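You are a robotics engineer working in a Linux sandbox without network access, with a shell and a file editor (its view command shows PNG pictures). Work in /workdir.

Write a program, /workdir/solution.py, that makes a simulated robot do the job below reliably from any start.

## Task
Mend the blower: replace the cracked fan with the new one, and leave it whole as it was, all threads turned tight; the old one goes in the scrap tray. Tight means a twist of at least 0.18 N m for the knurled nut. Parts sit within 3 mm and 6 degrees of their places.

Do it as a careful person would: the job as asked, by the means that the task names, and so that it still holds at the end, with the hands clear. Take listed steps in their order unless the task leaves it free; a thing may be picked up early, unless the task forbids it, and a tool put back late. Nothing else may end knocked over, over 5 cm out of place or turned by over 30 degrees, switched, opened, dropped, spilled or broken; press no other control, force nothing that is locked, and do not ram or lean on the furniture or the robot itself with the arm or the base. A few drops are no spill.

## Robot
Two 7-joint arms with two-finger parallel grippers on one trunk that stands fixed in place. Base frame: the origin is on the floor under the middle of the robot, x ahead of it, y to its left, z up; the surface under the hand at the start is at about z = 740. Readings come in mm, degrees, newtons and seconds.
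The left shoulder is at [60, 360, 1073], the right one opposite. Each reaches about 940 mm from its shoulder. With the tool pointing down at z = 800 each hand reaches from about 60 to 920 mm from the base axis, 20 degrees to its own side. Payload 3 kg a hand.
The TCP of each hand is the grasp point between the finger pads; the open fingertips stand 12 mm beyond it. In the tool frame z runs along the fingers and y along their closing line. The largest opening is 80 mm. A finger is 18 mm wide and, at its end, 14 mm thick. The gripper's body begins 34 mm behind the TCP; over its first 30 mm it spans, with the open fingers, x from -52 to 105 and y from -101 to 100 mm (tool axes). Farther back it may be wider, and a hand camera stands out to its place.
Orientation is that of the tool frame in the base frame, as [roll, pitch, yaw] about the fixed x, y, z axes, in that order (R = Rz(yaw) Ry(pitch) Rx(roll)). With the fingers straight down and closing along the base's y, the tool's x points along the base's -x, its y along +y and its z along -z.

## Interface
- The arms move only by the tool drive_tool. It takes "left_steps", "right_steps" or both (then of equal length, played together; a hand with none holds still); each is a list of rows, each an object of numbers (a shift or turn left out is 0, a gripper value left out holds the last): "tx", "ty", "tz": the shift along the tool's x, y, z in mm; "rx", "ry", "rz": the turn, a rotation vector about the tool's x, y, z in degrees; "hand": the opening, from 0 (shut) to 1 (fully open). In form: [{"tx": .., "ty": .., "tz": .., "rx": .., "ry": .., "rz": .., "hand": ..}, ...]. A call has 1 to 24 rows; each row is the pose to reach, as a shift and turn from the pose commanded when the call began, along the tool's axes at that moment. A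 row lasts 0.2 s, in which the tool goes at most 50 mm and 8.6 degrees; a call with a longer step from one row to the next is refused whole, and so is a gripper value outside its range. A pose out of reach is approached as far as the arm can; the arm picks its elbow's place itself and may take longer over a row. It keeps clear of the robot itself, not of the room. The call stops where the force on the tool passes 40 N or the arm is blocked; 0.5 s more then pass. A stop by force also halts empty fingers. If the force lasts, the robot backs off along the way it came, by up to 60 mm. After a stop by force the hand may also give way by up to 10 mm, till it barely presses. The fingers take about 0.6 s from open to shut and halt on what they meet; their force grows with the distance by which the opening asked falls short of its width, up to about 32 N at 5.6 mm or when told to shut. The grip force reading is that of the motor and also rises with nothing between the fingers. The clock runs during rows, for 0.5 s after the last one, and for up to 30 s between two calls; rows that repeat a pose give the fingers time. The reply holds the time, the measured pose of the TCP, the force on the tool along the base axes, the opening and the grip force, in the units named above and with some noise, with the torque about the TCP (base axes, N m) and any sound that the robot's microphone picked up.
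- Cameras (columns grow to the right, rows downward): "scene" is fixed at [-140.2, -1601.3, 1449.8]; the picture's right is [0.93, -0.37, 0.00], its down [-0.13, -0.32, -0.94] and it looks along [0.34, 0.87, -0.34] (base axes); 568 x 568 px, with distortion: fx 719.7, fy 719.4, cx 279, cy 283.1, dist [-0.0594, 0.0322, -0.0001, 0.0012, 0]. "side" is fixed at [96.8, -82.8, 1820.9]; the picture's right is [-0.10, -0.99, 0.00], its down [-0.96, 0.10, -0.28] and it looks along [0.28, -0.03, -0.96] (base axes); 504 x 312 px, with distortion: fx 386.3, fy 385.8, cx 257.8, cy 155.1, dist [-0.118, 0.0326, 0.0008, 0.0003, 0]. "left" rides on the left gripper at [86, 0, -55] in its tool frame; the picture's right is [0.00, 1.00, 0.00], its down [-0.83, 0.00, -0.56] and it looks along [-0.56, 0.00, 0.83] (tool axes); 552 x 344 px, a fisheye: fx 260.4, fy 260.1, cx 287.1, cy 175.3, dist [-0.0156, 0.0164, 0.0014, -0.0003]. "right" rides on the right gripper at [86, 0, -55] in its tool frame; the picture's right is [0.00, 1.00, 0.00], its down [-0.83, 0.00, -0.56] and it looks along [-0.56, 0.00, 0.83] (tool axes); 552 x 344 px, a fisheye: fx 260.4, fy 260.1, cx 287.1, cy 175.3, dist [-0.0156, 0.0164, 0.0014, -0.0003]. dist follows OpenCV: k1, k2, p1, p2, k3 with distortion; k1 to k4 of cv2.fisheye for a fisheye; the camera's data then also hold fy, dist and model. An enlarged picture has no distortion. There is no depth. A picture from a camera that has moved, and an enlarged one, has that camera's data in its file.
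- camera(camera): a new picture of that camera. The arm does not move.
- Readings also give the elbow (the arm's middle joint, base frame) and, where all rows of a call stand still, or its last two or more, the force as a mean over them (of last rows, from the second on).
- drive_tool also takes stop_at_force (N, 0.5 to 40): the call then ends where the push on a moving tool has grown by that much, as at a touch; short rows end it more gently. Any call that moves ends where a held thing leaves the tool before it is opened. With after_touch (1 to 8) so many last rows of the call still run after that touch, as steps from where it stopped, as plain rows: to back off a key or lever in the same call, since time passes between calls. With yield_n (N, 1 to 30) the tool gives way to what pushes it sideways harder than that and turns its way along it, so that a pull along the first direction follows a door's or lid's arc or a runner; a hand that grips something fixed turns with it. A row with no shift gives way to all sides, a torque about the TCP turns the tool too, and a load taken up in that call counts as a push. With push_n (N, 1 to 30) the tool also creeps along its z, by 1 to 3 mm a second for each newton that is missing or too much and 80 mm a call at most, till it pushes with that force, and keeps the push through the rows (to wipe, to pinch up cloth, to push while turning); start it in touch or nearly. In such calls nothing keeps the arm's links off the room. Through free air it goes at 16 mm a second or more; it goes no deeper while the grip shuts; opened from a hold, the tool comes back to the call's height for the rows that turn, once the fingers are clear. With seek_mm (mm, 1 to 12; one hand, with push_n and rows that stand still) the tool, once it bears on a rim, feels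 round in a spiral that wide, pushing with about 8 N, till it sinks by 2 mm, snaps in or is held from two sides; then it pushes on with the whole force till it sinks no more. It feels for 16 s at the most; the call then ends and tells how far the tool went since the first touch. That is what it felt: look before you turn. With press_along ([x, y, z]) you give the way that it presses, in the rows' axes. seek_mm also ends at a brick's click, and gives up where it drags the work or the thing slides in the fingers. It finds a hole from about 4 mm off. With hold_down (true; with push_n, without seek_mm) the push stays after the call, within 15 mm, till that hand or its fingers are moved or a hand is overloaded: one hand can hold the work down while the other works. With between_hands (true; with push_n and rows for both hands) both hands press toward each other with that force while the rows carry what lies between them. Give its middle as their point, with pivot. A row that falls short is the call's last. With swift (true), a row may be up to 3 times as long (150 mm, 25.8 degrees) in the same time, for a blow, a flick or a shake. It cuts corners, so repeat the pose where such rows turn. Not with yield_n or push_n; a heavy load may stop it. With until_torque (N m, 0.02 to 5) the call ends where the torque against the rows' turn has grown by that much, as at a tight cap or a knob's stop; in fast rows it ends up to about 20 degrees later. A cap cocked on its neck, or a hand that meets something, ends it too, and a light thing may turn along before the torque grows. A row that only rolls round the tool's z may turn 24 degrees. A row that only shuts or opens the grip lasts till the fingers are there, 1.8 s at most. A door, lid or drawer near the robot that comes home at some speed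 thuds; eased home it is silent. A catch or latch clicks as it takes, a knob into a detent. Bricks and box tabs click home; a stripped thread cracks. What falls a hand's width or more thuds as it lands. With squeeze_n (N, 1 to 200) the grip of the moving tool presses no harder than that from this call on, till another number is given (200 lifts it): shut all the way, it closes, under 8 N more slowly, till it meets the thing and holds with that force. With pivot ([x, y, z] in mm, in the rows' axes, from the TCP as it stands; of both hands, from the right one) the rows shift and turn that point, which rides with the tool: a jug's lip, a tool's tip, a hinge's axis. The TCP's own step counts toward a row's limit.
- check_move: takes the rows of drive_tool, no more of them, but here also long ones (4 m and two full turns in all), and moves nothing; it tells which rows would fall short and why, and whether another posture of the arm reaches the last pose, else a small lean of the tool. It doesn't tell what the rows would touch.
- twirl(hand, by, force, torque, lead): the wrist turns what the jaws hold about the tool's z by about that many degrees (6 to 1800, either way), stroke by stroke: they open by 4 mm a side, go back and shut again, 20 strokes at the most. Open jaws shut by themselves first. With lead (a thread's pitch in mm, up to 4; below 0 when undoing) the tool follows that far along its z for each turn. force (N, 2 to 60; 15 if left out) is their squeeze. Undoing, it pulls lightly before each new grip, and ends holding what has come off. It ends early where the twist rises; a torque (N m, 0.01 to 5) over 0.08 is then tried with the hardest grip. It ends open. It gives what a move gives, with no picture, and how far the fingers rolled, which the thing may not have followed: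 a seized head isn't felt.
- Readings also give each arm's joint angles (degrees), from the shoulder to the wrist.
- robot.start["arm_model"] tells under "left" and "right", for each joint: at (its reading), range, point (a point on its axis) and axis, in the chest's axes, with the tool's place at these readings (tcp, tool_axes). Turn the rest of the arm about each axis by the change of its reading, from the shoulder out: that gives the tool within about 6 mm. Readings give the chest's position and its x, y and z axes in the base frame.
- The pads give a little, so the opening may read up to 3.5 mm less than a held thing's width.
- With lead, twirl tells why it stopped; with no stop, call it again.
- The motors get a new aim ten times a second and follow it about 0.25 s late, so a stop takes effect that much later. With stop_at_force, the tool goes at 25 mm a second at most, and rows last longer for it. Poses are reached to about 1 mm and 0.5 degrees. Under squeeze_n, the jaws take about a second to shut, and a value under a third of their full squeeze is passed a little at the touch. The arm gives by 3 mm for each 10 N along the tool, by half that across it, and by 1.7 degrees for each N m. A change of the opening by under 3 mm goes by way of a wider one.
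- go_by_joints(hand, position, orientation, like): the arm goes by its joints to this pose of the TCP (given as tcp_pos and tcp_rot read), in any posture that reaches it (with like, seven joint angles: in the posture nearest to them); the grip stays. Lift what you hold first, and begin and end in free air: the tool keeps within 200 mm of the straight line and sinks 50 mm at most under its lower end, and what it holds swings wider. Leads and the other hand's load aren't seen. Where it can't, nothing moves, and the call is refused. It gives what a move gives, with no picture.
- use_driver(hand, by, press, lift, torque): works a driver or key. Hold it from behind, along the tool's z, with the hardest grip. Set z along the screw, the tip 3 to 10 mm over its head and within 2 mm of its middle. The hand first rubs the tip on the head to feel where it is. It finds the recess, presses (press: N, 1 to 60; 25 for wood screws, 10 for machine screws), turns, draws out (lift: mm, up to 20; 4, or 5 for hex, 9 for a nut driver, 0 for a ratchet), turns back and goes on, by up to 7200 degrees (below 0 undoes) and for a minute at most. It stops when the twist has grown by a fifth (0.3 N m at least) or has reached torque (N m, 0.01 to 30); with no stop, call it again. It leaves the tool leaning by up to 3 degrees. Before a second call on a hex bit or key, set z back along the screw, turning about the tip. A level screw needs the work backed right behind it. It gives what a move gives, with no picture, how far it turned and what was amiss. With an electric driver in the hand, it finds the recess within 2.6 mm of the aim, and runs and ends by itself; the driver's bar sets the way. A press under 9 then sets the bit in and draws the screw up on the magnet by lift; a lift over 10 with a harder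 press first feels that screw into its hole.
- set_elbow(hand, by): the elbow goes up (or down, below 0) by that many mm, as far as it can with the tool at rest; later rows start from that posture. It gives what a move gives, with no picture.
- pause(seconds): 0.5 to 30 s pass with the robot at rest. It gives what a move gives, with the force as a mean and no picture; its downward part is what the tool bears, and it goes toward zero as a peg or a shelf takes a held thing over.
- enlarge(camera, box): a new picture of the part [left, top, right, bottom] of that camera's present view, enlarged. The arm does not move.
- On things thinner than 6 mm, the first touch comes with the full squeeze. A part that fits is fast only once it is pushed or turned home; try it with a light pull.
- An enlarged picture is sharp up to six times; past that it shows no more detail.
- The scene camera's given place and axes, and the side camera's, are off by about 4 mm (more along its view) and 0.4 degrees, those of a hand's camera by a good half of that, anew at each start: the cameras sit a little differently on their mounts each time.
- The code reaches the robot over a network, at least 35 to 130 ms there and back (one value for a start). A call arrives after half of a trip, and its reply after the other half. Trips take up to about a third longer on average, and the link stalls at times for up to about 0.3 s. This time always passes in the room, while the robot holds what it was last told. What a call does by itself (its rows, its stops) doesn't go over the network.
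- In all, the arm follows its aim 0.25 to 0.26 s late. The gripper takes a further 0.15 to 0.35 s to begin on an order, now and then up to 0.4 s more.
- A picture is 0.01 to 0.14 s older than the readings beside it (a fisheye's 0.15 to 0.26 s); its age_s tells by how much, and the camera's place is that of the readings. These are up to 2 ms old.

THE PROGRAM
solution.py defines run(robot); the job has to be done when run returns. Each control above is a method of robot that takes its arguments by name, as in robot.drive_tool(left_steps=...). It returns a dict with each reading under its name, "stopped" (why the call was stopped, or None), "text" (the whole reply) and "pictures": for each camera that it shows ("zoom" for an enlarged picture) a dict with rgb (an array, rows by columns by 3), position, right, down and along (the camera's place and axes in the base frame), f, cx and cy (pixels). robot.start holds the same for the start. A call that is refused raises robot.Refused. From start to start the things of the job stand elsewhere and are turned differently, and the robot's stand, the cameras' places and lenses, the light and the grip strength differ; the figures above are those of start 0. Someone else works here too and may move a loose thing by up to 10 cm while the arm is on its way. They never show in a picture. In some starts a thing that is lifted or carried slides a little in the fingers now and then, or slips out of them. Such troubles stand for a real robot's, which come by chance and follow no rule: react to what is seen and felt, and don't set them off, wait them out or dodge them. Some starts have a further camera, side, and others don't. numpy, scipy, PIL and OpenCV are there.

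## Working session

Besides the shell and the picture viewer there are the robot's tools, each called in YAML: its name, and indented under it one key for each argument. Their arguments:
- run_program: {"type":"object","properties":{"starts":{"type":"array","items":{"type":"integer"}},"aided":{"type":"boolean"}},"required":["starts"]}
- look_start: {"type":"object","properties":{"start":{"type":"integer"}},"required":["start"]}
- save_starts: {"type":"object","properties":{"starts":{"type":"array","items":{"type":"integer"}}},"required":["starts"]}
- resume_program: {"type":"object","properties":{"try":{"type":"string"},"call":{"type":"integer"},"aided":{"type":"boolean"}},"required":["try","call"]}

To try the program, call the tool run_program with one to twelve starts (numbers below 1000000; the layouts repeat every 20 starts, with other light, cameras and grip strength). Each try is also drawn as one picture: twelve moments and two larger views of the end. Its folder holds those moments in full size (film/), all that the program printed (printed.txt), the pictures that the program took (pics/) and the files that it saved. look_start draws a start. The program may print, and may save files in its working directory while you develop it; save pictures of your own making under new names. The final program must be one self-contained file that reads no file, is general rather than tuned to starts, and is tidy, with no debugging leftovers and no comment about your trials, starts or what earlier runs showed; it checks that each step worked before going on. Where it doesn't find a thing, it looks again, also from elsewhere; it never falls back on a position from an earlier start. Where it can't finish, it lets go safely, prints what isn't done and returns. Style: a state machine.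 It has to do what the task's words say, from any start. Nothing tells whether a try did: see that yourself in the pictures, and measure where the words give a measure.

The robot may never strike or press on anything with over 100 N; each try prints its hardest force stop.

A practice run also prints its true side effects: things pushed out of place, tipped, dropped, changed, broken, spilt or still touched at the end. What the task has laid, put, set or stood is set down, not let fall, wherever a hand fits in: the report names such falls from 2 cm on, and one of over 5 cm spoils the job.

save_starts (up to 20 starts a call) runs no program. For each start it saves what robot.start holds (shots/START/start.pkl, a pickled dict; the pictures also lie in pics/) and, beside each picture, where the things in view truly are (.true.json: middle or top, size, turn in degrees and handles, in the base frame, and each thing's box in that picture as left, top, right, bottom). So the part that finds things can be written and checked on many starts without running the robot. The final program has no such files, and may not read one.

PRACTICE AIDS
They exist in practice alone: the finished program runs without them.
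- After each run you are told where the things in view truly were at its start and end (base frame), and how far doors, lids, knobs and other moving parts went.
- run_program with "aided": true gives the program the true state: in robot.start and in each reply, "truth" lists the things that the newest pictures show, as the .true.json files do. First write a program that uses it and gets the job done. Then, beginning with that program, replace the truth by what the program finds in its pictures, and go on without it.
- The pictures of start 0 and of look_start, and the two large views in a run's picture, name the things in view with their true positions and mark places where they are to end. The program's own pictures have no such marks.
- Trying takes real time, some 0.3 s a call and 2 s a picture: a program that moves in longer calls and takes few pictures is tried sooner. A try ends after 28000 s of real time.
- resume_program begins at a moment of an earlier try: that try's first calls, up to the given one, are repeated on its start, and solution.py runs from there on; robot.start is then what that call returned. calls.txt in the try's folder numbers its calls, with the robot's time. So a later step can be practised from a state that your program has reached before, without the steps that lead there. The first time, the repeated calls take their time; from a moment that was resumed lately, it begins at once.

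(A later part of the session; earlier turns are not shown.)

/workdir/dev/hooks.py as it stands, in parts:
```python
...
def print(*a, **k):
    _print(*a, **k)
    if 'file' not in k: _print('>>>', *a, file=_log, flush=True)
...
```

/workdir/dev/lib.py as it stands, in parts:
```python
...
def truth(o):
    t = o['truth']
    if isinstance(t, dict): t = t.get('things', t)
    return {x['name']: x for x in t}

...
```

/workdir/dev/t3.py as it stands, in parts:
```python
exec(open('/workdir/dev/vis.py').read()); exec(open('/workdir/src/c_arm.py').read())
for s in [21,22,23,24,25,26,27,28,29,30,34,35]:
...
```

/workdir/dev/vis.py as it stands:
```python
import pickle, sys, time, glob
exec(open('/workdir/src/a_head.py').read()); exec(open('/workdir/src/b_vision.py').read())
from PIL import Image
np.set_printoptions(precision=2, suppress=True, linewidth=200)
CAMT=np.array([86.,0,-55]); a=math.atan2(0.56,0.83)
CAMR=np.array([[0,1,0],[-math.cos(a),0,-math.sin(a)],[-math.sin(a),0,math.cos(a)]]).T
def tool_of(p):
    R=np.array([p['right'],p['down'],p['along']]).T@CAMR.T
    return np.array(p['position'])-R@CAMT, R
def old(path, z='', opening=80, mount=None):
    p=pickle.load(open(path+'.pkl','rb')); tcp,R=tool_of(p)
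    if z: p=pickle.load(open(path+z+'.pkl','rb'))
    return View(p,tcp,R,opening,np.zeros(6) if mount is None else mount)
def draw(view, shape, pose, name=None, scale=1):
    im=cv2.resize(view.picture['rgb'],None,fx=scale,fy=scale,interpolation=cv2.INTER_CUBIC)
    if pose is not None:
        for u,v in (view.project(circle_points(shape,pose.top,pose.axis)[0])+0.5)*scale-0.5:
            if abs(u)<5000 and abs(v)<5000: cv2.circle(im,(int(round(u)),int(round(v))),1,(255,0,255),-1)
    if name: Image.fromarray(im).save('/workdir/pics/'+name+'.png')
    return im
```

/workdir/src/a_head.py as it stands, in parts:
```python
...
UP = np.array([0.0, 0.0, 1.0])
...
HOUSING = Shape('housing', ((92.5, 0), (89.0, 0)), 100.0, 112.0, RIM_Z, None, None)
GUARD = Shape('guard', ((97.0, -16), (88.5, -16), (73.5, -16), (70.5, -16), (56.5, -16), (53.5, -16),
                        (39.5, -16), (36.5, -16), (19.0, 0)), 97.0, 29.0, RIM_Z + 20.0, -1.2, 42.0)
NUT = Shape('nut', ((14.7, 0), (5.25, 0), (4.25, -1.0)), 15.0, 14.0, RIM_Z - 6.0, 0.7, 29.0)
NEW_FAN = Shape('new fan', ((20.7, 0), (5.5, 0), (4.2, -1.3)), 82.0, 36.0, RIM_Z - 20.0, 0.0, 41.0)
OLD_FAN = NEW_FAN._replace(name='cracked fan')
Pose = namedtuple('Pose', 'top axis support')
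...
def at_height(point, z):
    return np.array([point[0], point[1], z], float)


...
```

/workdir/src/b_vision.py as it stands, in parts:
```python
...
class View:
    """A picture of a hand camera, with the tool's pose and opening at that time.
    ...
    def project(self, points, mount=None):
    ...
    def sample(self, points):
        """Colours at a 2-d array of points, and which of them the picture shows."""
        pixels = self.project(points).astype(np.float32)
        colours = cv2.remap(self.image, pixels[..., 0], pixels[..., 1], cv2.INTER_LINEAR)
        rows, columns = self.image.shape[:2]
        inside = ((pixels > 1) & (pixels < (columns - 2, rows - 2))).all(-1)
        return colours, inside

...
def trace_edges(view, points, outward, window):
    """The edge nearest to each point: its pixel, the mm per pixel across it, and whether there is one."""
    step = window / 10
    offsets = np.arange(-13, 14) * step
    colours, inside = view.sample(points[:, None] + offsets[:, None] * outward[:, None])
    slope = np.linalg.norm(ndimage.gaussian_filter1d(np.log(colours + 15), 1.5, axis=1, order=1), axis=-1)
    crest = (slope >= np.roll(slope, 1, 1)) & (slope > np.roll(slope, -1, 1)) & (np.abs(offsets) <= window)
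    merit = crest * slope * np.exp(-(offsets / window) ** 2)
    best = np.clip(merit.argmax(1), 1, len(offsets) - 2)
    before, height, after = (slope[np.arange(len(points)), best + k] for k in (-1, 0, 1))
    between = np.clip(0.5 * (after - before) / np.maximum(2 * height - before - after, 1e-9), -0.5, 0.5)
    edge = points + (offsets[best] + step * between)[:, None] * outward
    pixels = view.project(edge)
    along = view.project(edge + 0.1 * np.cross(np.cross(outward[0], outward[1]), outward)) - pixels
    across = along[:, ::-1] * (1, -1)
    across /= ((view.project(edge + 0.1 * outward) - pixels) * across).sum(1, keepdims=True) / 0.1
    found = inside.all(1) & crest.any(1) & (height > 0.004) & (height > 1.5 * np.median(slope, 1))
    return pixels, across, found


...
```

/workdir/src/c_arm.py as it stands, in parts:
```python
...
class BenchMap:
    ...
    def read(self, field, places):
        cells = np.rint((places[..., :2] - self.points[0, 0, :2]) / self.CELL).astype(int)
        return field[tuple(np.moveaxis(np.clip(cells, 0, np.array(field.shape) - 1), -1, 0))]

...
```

```bash
cd /workdir; awk '/STATE pull_old_fan/{f=1} f' runs/013_start42/log.txt | cut -c1-330 | head -22; echo; awk '/STATE fit_new_fan/{f=1} f' runs/013_start43/log.txt | cut -c1-330 | head -16
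```

```text
STATE pull_old_fan 176.4 | fan housing [434.  16. 852.] -43.0 0; fan [527. 386. 776.] 10.0 0; knurled nut [ 279. -179.  754.] -121.0 0; fan guard [355. 263. 769.] -44.0 0; cracked fan [434.  17. 832.] -43.0 0 | mounts [-0.62, 1.19, -1.52, -0.05, -0.04, 0.0] [2.84, 0.85, -0.29, 0.14, -0.24, -0.05]
   178.2 r drive n6  [279.4, -177.6, 911.7] [179.9, -0.2, 179.9] F [-0.9, -0.2, 0.3] T 0.01 w 47.4 0.1 
   180.5 r drive n9  [408.4, 15.9, 910.1] [-180.0, -0.2, 179.9] F [0.5, 0.1, 1.0] T 0.03 w 47.4 0.1 
   181.8 r drive n1  [409.9, 16.6, 887.8] [-179.8, 0.2, 179.9] F [-0.7, 0.7, -1.3] T -0.03 w 80.1 0.0 
  FIND v13 cracked fan [436.6  21.5 832. ] sup 0.88 err [2.6 4.5 0. ] tilt 0 yaw -43.0
  MEASURE v14 cracked fan [433.2  17.  833.2] axis [0. 0.] sup 0.69 intool [-23.1   0.6  54.7] err [-0.8  0.   1.2] tilt 0 yaw -43.0
   183.7 r drive n3  [432.8, 18.3, 850.4] [-180.0, -0.1, -179.6] F [-1.4, 0.6, -0.3] T 0.0 w 58.9 0.0 
   185.3 r drive n5 {'stop_at_force': 6.0} [433.4, 16.9, 831.7] [179.9, -0.2, -179.6] F [0.0, -0.6, 0.1] T -0.02 w 58.9 0.1 
   187.0 r drive n1  [433.2, 16.9, 831.4] [179.9, -0.2, -179.6] F [-0.3, 0.2, -0.4] T 0.03 w 40.7 37.7 
   190.2 r drive n11 {'stop_at_force': 10.0} [432.6, 16.1, 883.7] [179.9, -0.2, -179.6] F [0.0, -0.7, 0.1] T -0.01 w 0.1 28.6 stopped in row 11 (right hand): the held thing left the tool; the commanded pose is now the measured one
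>>> Could not take the cracked fan out: the cracked fan has left the fingers.
STATE pull_old_fan 190.2 | fan housing [434.  16. 852.] -43.0 0; fan [527. 386. 776.] 10.0 0; knurled nut [ 279. -179.  754.] -121.0 0; fan guard [355. 263. 769.] -44.0 0; cracked fan [434.  16. 832.] -35.0 0 | mounts [-0.62, 1.19, -1.52, -0.05, -0.04, 0.0] [2.84, 0.85, -0.29, 0.14, -0.24, -0.05]
   191.4 r drive n3  [413.1, 16.5, 844.1] [-179.8, 0.2, -179.9] F [-0.3, 0.6, 1.3] T -0.02 w 0.1 0.2 stops so far: 1, the hardest at 40 N | stopped in row 3 (right hand): the force on the tool passed its limit at 40 N (the readings are from after the stop); the commanded pose is now the measured one
>>> Could not take the cracked fan out: the right hand was stopped: stopped in row 3 (right hand): the force on the tool passed its limit at 40 N (the readings are from after the stop); the commanded pose is now the measured one.
STATE pull_old_fan 191.4 | fan housing [434.  16. 852.] -43.0 0; fan [527. 386. 776.] 10.0 0; knurled nut [ 279. -179.  754.] -121.0 0; fan guard [355. 263. 769.] -44.0 0; cracked fan [434.  16. 832.] -35.0 0 | mounts [-0.62, 1.19, -1.52, -0.05, -0.04, 0.0] [2.84, 0.85, -0.29, 0.14, -0.24, -0.05]
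   192.5 r drive n1  [411.4, 18.0, 841.0] [179.7, 0.6, -179.6] F [-1.0, -1.9, 0.9] T 0.02 w 26.1 0.1 stops so far: 2, the hardest at 54 N | stopped in row 1 (right hand): the force on the tool passed its limit at 54 N (the readings are from after the stop); the commanded pose is now the measured one
>>> Could not take the cracked fan out: the right hand was stopped: stopped in row 1 (right hand): the force on the tool passed its limit at 54 N (the readings are from after the stop); the commanded pose is now the measured one.
STATE pull_old_fan 192.5 | fan housing [437.  18. 852.] -43.0 0; fan [527. 386. 776.] 10.0 0; knurled nut [ 279. -179.  754.] -121.0 0; fan guard [355. 263. 769.] -44.0 0; cracked fan [437.  18. 837.] -29.0 1 | mounts [-0.62, 1.19, -1.52, -0.05, -0.04, 0.0] [2.84, 0.85, -0.29, 0.14, -0.24, -0.05]
   193.9 r drive n1  [408.9, 17.1, 833.7] [179.5, 0.1, 179.9] F [-0.2, 0.6, 0.3] T -0.02 w 80.1 0.1 stops so far: 2, the hardest at 54 N
  FIND v15 cracked fan none
   196.4 r drive n9  [402.7, 17.5, 1066.8] [-179.8, -12.0, 179.8] F [-0.1, -0.6, 1.0] T 0.0 w 80.1 0.1 stops so far: 2, the hardest at 54 N
  FIND v16 cracked fan [457.6  21.1 776. ] sup 0.90 err [ 18.6   2.1 -56. ] tilt 0 yaw -21.0

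STATE fit_new_fan 217.2 | fan housing [636. -43. 852.] -66.0 0; fan [693. 284. 776.] 171.0 0; knurled nut [ 440. -200.  754.] -144.0 0; fan guard [504. 170. 769.] -66.0 0; cracked fan [ 498. -379.  780.] -68.0 0 | mounts [-1.87, 2.88, 1.12, 0.05, 0.19, 0.03] [0.1, -1.47, 0.33, -0.03, -0.1, -0.0]
   219.5 l drive n8  [692.5, 285.0, 902.6] [-179.9, -0.1, 179.7] F [0.5, 0.0, -0.9] T 0.02 w 40.8 38.0 
   223.1 l drive n15  [612.8, -45.3, 926.6] [179.9, 0.4, -177.7] F [0.4, 0.1, -0.6] T 0.02 w 40.8 38.4 
  MEASURE v20 housing [636.2 -42.  851.4] axis [0. 0.] sup 0.16 intool [-23.    2.3  75.4] err [ 0.2  1.  -0.6] tilt 0 yaw -66.0
  MEASURE v21 new fan [612.5 -44.4 928.4] axis [ 0.  -0.6] sup 0.86 intool [ 0.3  1.  -1.8] err [0.5 0.6 0.4] tilt 1 yaw 173.0
   225.2 l drive n4  [636.6, -43.3, 891.9] [180.0, 0.0, -177.8] F [-0.1, 0.3, -1.1] T 0.01 w 40.8 38.1 
   226.0 l drive n1  [636.8, -43.6, 881.6] [180.0, 0.0, -177.8] F [0.2, -0.3, -0.1] T 0.0 w 40.8 38.2 
   226.8 l drive n1  [636.3, -42.1, 882.1] [180.0, -0.1, -177.8] F [0.2, 0.2, -0.7] T 0.0 w 40.8 37.8 
   227.5 l drive n1  [636.6, -43.8, 882.0] [180.0, -0.1, -177.8] F [-0.1, 0.1, -1.3] T 0.03 w 40.8 37.9 
   232.7 l drive n23 {'stop_at_force': 5.0} [637.4, -43.0, 831.5] [180.0, -0.1, -177.8] F [1.6, 0.4, 0.2] T 0.01 w 40.8 38.1 stopped in row 23 (left hand): the force on the tool changed by as much as was asked; the commanded pose now lies on the row's line, as far along as the tool got
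   233.7 l drive n1  [637.0, -43.5, 831.4] [180.0, -0.1, -177.8] F [-0.3, -0.4, 0.1] T -0.03 w 58.8 0.1 
   234.8 l drive n3  [636.9, -42.7, 862.3] [180.0, 0.0, -177.8] F [-1.3, 1.1, -0.5] T 0.01 w 58.8 0.1 
   236.0 l drive n3  [610.1, -41.2, 886.9] [-179.9, 0.0, -179.7] F [-0.2, 0.4, -0.4] T 0.01 w 80.0 0.1 
  FIND v22 new fan none
   238.2 l drive n7  [604.9, -43.4, 1064.7] [179.7, -11.9, 180.0] F [0.4, 1.1, -0.6] T -0.01 w 80.0 0.1 
  FIND v23 new fan none
```

```bash
cd /workdir; cat >> dev/vis.py <<'E'
exec(open('/workdir/src/c_arm.py').read()); exec(open('/workdir/src/d_job.py').read())
def load(run, n, mount=None):
    d=pickle.load(open(glob.glob('/workdir/runs/%s/v%03d.pkl'%(run,n))[0],'rb')); p=dict(d['picture'])
    p['rgb']=np.ascontiguousarray(cv2.imdecode(p['rgb'],1)[...,::-1])
    v=View(p,d['tcp'],d['tool'],d['opening'],d['mount'] if mount is None else mount); v.truth=d['truth']; v.state=d['state']; v.caller=d['caller']; v.n=n
    return v
NAMES = {'housing': 'fan housing', 'guard': 'fan guard', 'nut': 'knurled nut', 'new fan': 'fan', 'cracked fan': 'cracked fan'}
def ttop(v,shape):
    t=v.truth[NAMES[shape.name]]; xy=t['handles'][0] if 'handles' in t else t['centre']
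    return np.array([xy[0],xy[1],t['foot_top_z'][1]],float)
def meas(run):
    out=[]
    with open(glob.glob('/workdir/runs/%s/meas.pkl'%run)[0],'rb') as f:
        try:
            while True: n,name,p=pickle.load(f); out.append((n,name,Pose(*p)))
        except EOFError: return out
SH={s.name:s for s in (HOUSING,GUARD,NUT,NEW_FAN,OLD_FAN)}
E
cat > dev/t4.py <<'E'
exec(open('/workdir/dev/vis.py').read())
rows=[]
for run in ['013_start41','013_start43']:
  M={n:(name,p) for n,name,p in meas(run)}
  for n,r0,r1 in ((7,30,102),(12,82,100)):
    v=load(run,n); name,p=M[n]; sh=SH[name]
    r=np.arange(r0,r1,0.1 if n==7 else 0.05); a=np.radians(np.arange(0,360,0.3))
    P=at_height(p.top,sh.seat)+sh.circles[0][1]*UP+np.stack([r[:,None]*np.cos(a),r[:,None]*np.sin(a),0*r[:,None]*a],-1)
    im=np.clip(v.sample(P)[0]*1.3,0,255).astype(np.uint8)
    for k in range(int(r0),int(r1)):
        y=int(round((k-r0)/(r[1]-r[0]))); im[y,:25 if k%5==0 else 10]=(255,255,0); 
        if k%5==0: cv2.putText(im,str(k),(28,y+4),0,0.4,(255,255,0))
    for rad,h in sh.circles:
        if r0<rad<r1: im[int(round((rad-r0)/(r[1]-r[0]))),::12]=(255,0,255)
    rows.append(im)
Image.fromarray(np.vstack(rows)).save('pics/polar.png')
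E
python3 dev/t4.py
```

```text
(no output)
```

View /workdir/pics/polar.png

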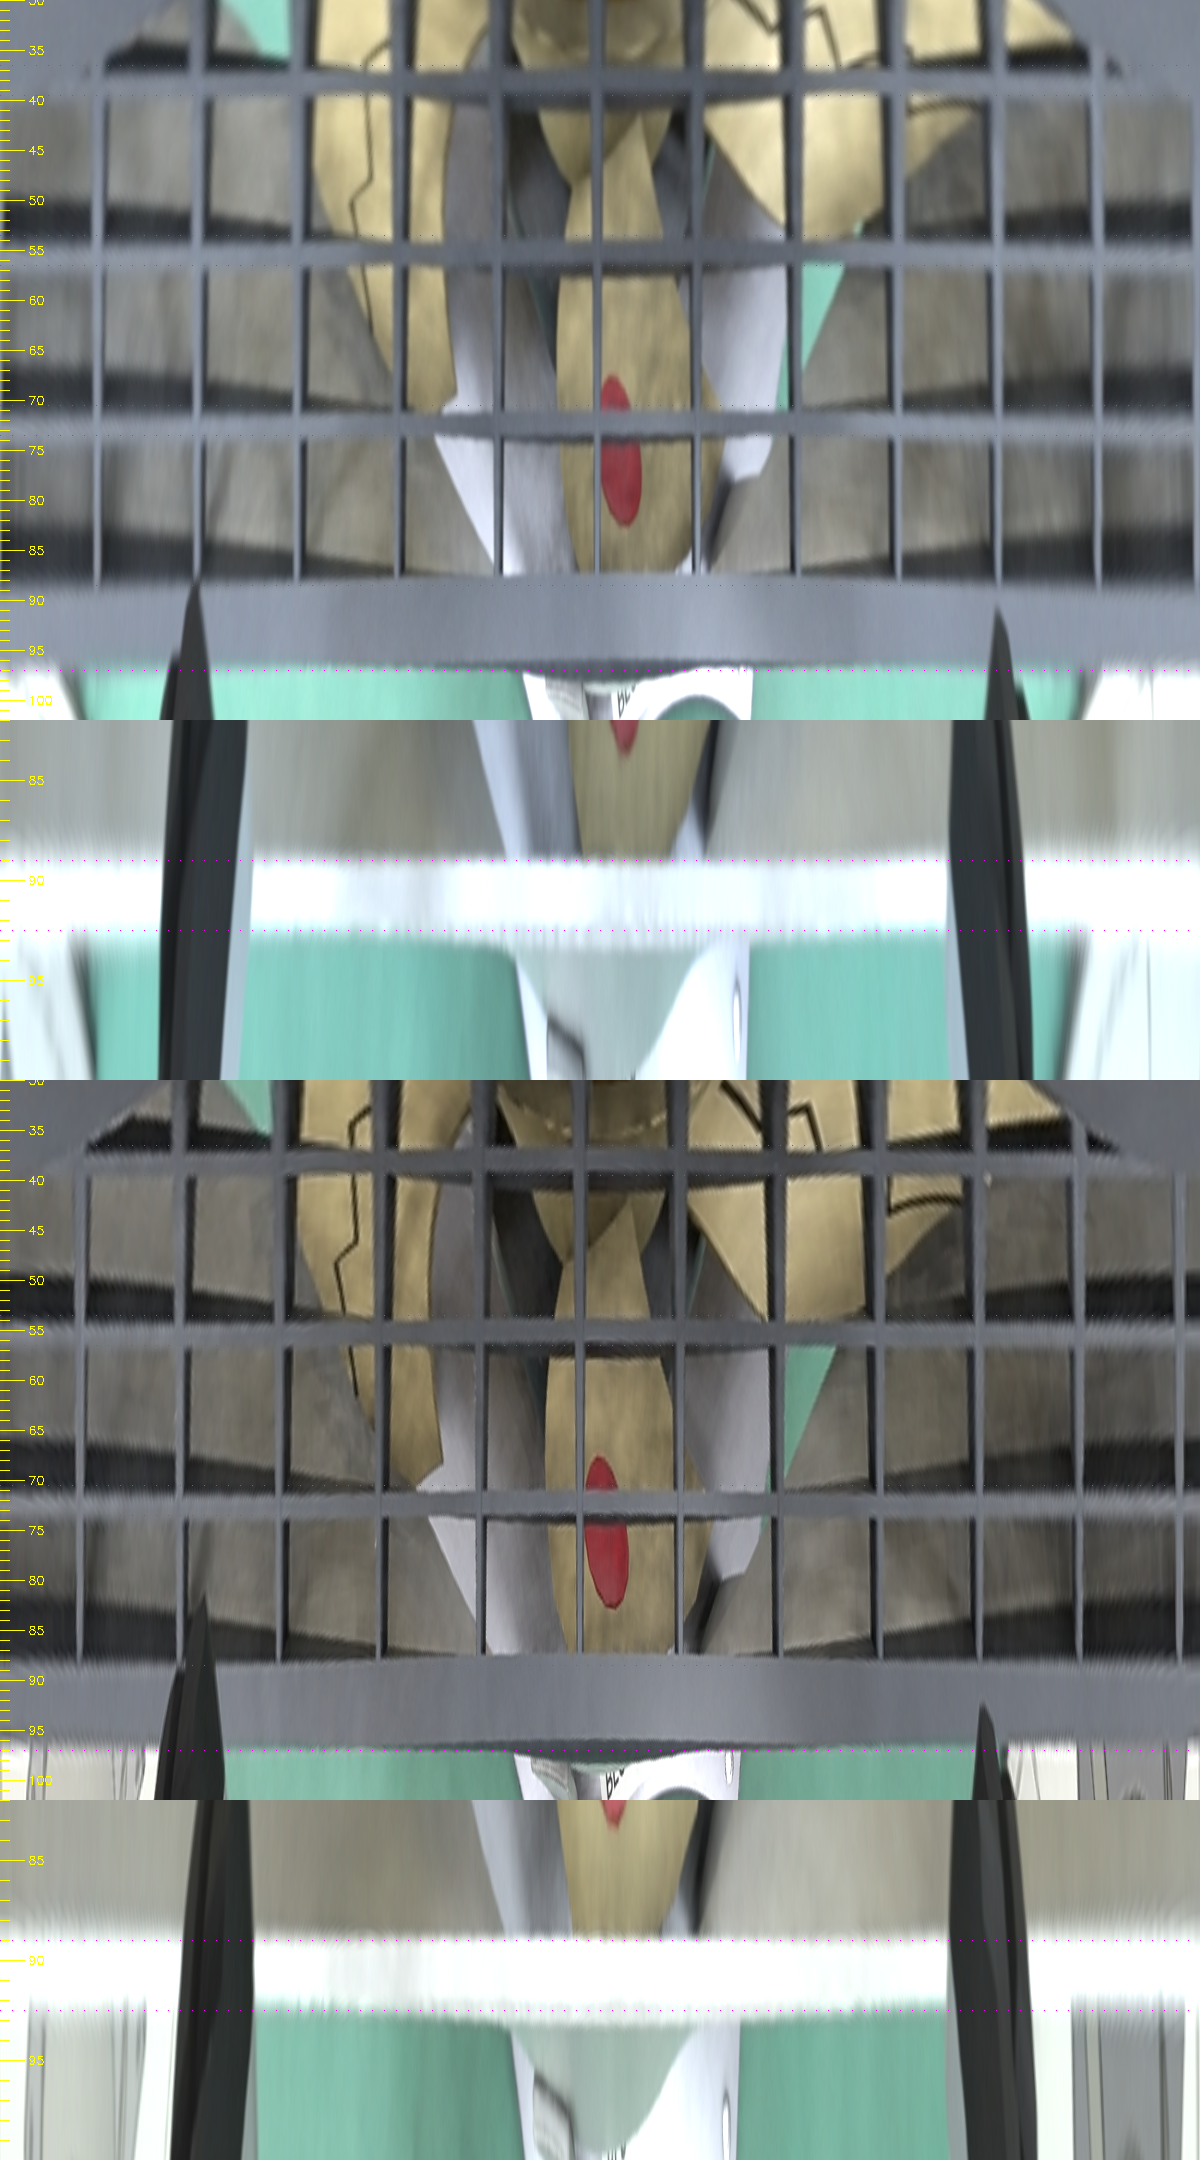

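```bash
cd /workdir; python3 - <<'E'
s=open('src/b_vision.py').read()
s=s.replace("ndimage.gaussian_filter1d(np.log(colours + 15), 1.5, axis=1, order=1), axis=-1)","ndimage.gaussian_filter1d(colours, 1.5, axis=1, order=1), axis=-1)")
s=s.replace("(height > 0.004) &","(height > 0.3) &")
open('src/b_vision.py','w').write(s)
E
cat > dev/ba.py <<'E'
exec(open('/workdir/dev/vis.py').read())
def ba(shape, circles, sets, fixed_h):
    nc=len(circles); circ=np.array(circles,float)
    st=[np.r_[s['top'][:2],s['mount']] for s in sets]
    def shp(c): return shape._replace(circles=tuple(map(tuple,c)))
    counts=[round(16*math.sqrt(r)) for r,h in circles]
    def pts(c,top):
        P=[];O=[]
        for (r,h),n in zip(c,counts):
            a=np.linspace(0,2*np.pi,n,endpoint=False); o=np.stack([np.cos(a),np.sin(a),0*a],1); O.append(o); P.append(top+h*UP+r*o)
        return np.concatenate(P),np.concatenate(O)
    ids=np.repeat(np.arange(nc),counts)
    x=np.r_[circ.ravel(),np.concatenate(st)]
    for win in (1.3,1.0,0.8,0.8):
        c=x[:2*nc].reshape(-1,2); tr=[]
        for k,s in enumerate(sets):
            q=x[2*nc+8*k:2*nc+8*k+8]; P,O=pts(c,np.r_[q[:2],shape.seat])
            for v in s['views']: v.mount=q[2:].copy()
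            tr.append([trace_edges(v,P,O,win) for v in s['views']])
        def res(x,raw=False):
            c=x[:2*nc].reshape(-1,2); out=[]; idl=[]
            for k,s in enumerate(sets):
                q=x[2*nc+8*k:2*nc+8*k+8]; P,O=pts(c,np.r_[q[:2],shape.seat])
                for v,(px,ac,f) in zip(s['views'],tr[k]):
                    out.append(((px-v.project(P,q[2:]))*ac).sum(1)[f]); idl.append(ids[f])
            m=np.concatenate(out)
            if raw: return m,np.concatenate(idl)
            m=m/0.25; pri=x[2*nc:].reshape(-1,8)[:,2:]/[2.5,2.5,2.5,.25,.25,.25]
            return np.r_[0.4*np.sign(m)*np.sqrt(np.log1p(m*m)),pri.ravel(),(c[fixed_h,1]-circ[fixed_h,1])*100]
        x=optimize.least_squares(res,x,x_scale='jac',ftol=1e-5).x
    m,idl=res(x,True); c=x[:2*nc].reshape(-1,2); tot=sum(len(s['views']) for s in sets)
    for i in range(nc): print(c[i],'found %.2f inl %.2f mad %.2f'%((idl==i).sum()/counts[i]/tot,(np.abs(m[idl==i])<0.35).sum()/counts[i]/tot,np.median(np.abs(m[idl==i]))))
    for k,s in enumerate(sets):
        q=x[2*nc+8*k:2*nc+8*k+8]; print(s['name'],'err',q[:2]-ttop(s['views'][-1],shape)[:2],'mount',q[2:])
if __name__=='__main__':
  runs=sys.argv[1:]
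  for shape,circles,fx in ((GUARD,((96.7,-15.5),(88,-15.5),(73.3,-16),(71,-16),(56.3,-16),(54,-16),(39.3,-16),(37,-16),(19,0)),8),(HOUSING,((93,0),(89,0)),[0,1])):
    sets=[]
    for run in runs:
        M=[(n,p) for n,name,p in meas(run) if name==shape.name][:4]
        sets.append(dict(name=run,views=[load(run,n) for n,p in M[:3]],top=M[3][1].top,mount=load(run,M[3][0]).mount))
    ba(shape,circles,sets,fx)
E
time python3 dev/ba.py 013_start41 013_start42 013_start43 013_start46
```

```text
[ 96.58 -17.14] found 0.72 inl 0.57 mad 0.15
[ 87.07 -16.21] found 0.77 inl 0.70 mad 0.11
[ 73.29 -16.55] found 0.77 inl 0.69 mad 0.12
[ 70.81 -16.64] found 0.81 inl 0.76 mad 0.11
[ 56.27 -16.55] found 0.80 inl 0.72 mad 0.12
[ 53.76 -16.6 ] found 0.81 inl 0.75 mad 0.11
[ 39.25 -16.53] found 0.78 inl 0.69 mad 0.11
[ 36.75 -16.56] found 0.80 inl 0.70 mad 0.12
[18.88  0.  ] found 0.83 inl 0.61 mad 0.20
013_start41 err [-1.27  1.06] mount [ 1.38 -0.45  1.41 -0.03 -0.   -0.  ]
013_start42 err [-0.1   0.94] mount [-1.14  1.15 -0.79 -0.06  0.06 -0.01]
013_start43 err [0.8  0.99] mount [-2.33  3.23  2.22  0.1   0.2   0.16]
013_start46 err [ 0.02 -0.99] mount [ 0.51  1.73  3.13 -0.02  0.07 -0.01]
[91.61 -0.01] found 0.76 inl 0.57 mad 0.19
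[87.77  0.01] found 0.77 inl 0.66 mad 0.15
013_start41 err [-0.09  1.04] mount [ 3.54  0.22 -3.04 -0.18 -0.07 -0.01]
013_start42 err [0.71 0.56] mount [ 0.95  0.76  0.72  0.11 -0.02 -0.04]
013_start43 err [ 0.89 -0.37] mount [-1.87 -1.26  1.3   0.    0.13  0.05]
013_start46 err [-0.4   0.16] mount [-1.46  1.86 -0.61  0.34 -0.14 -0.02]
real	0m28.682s
user	0m38.682s
sys	0m0.669s
```

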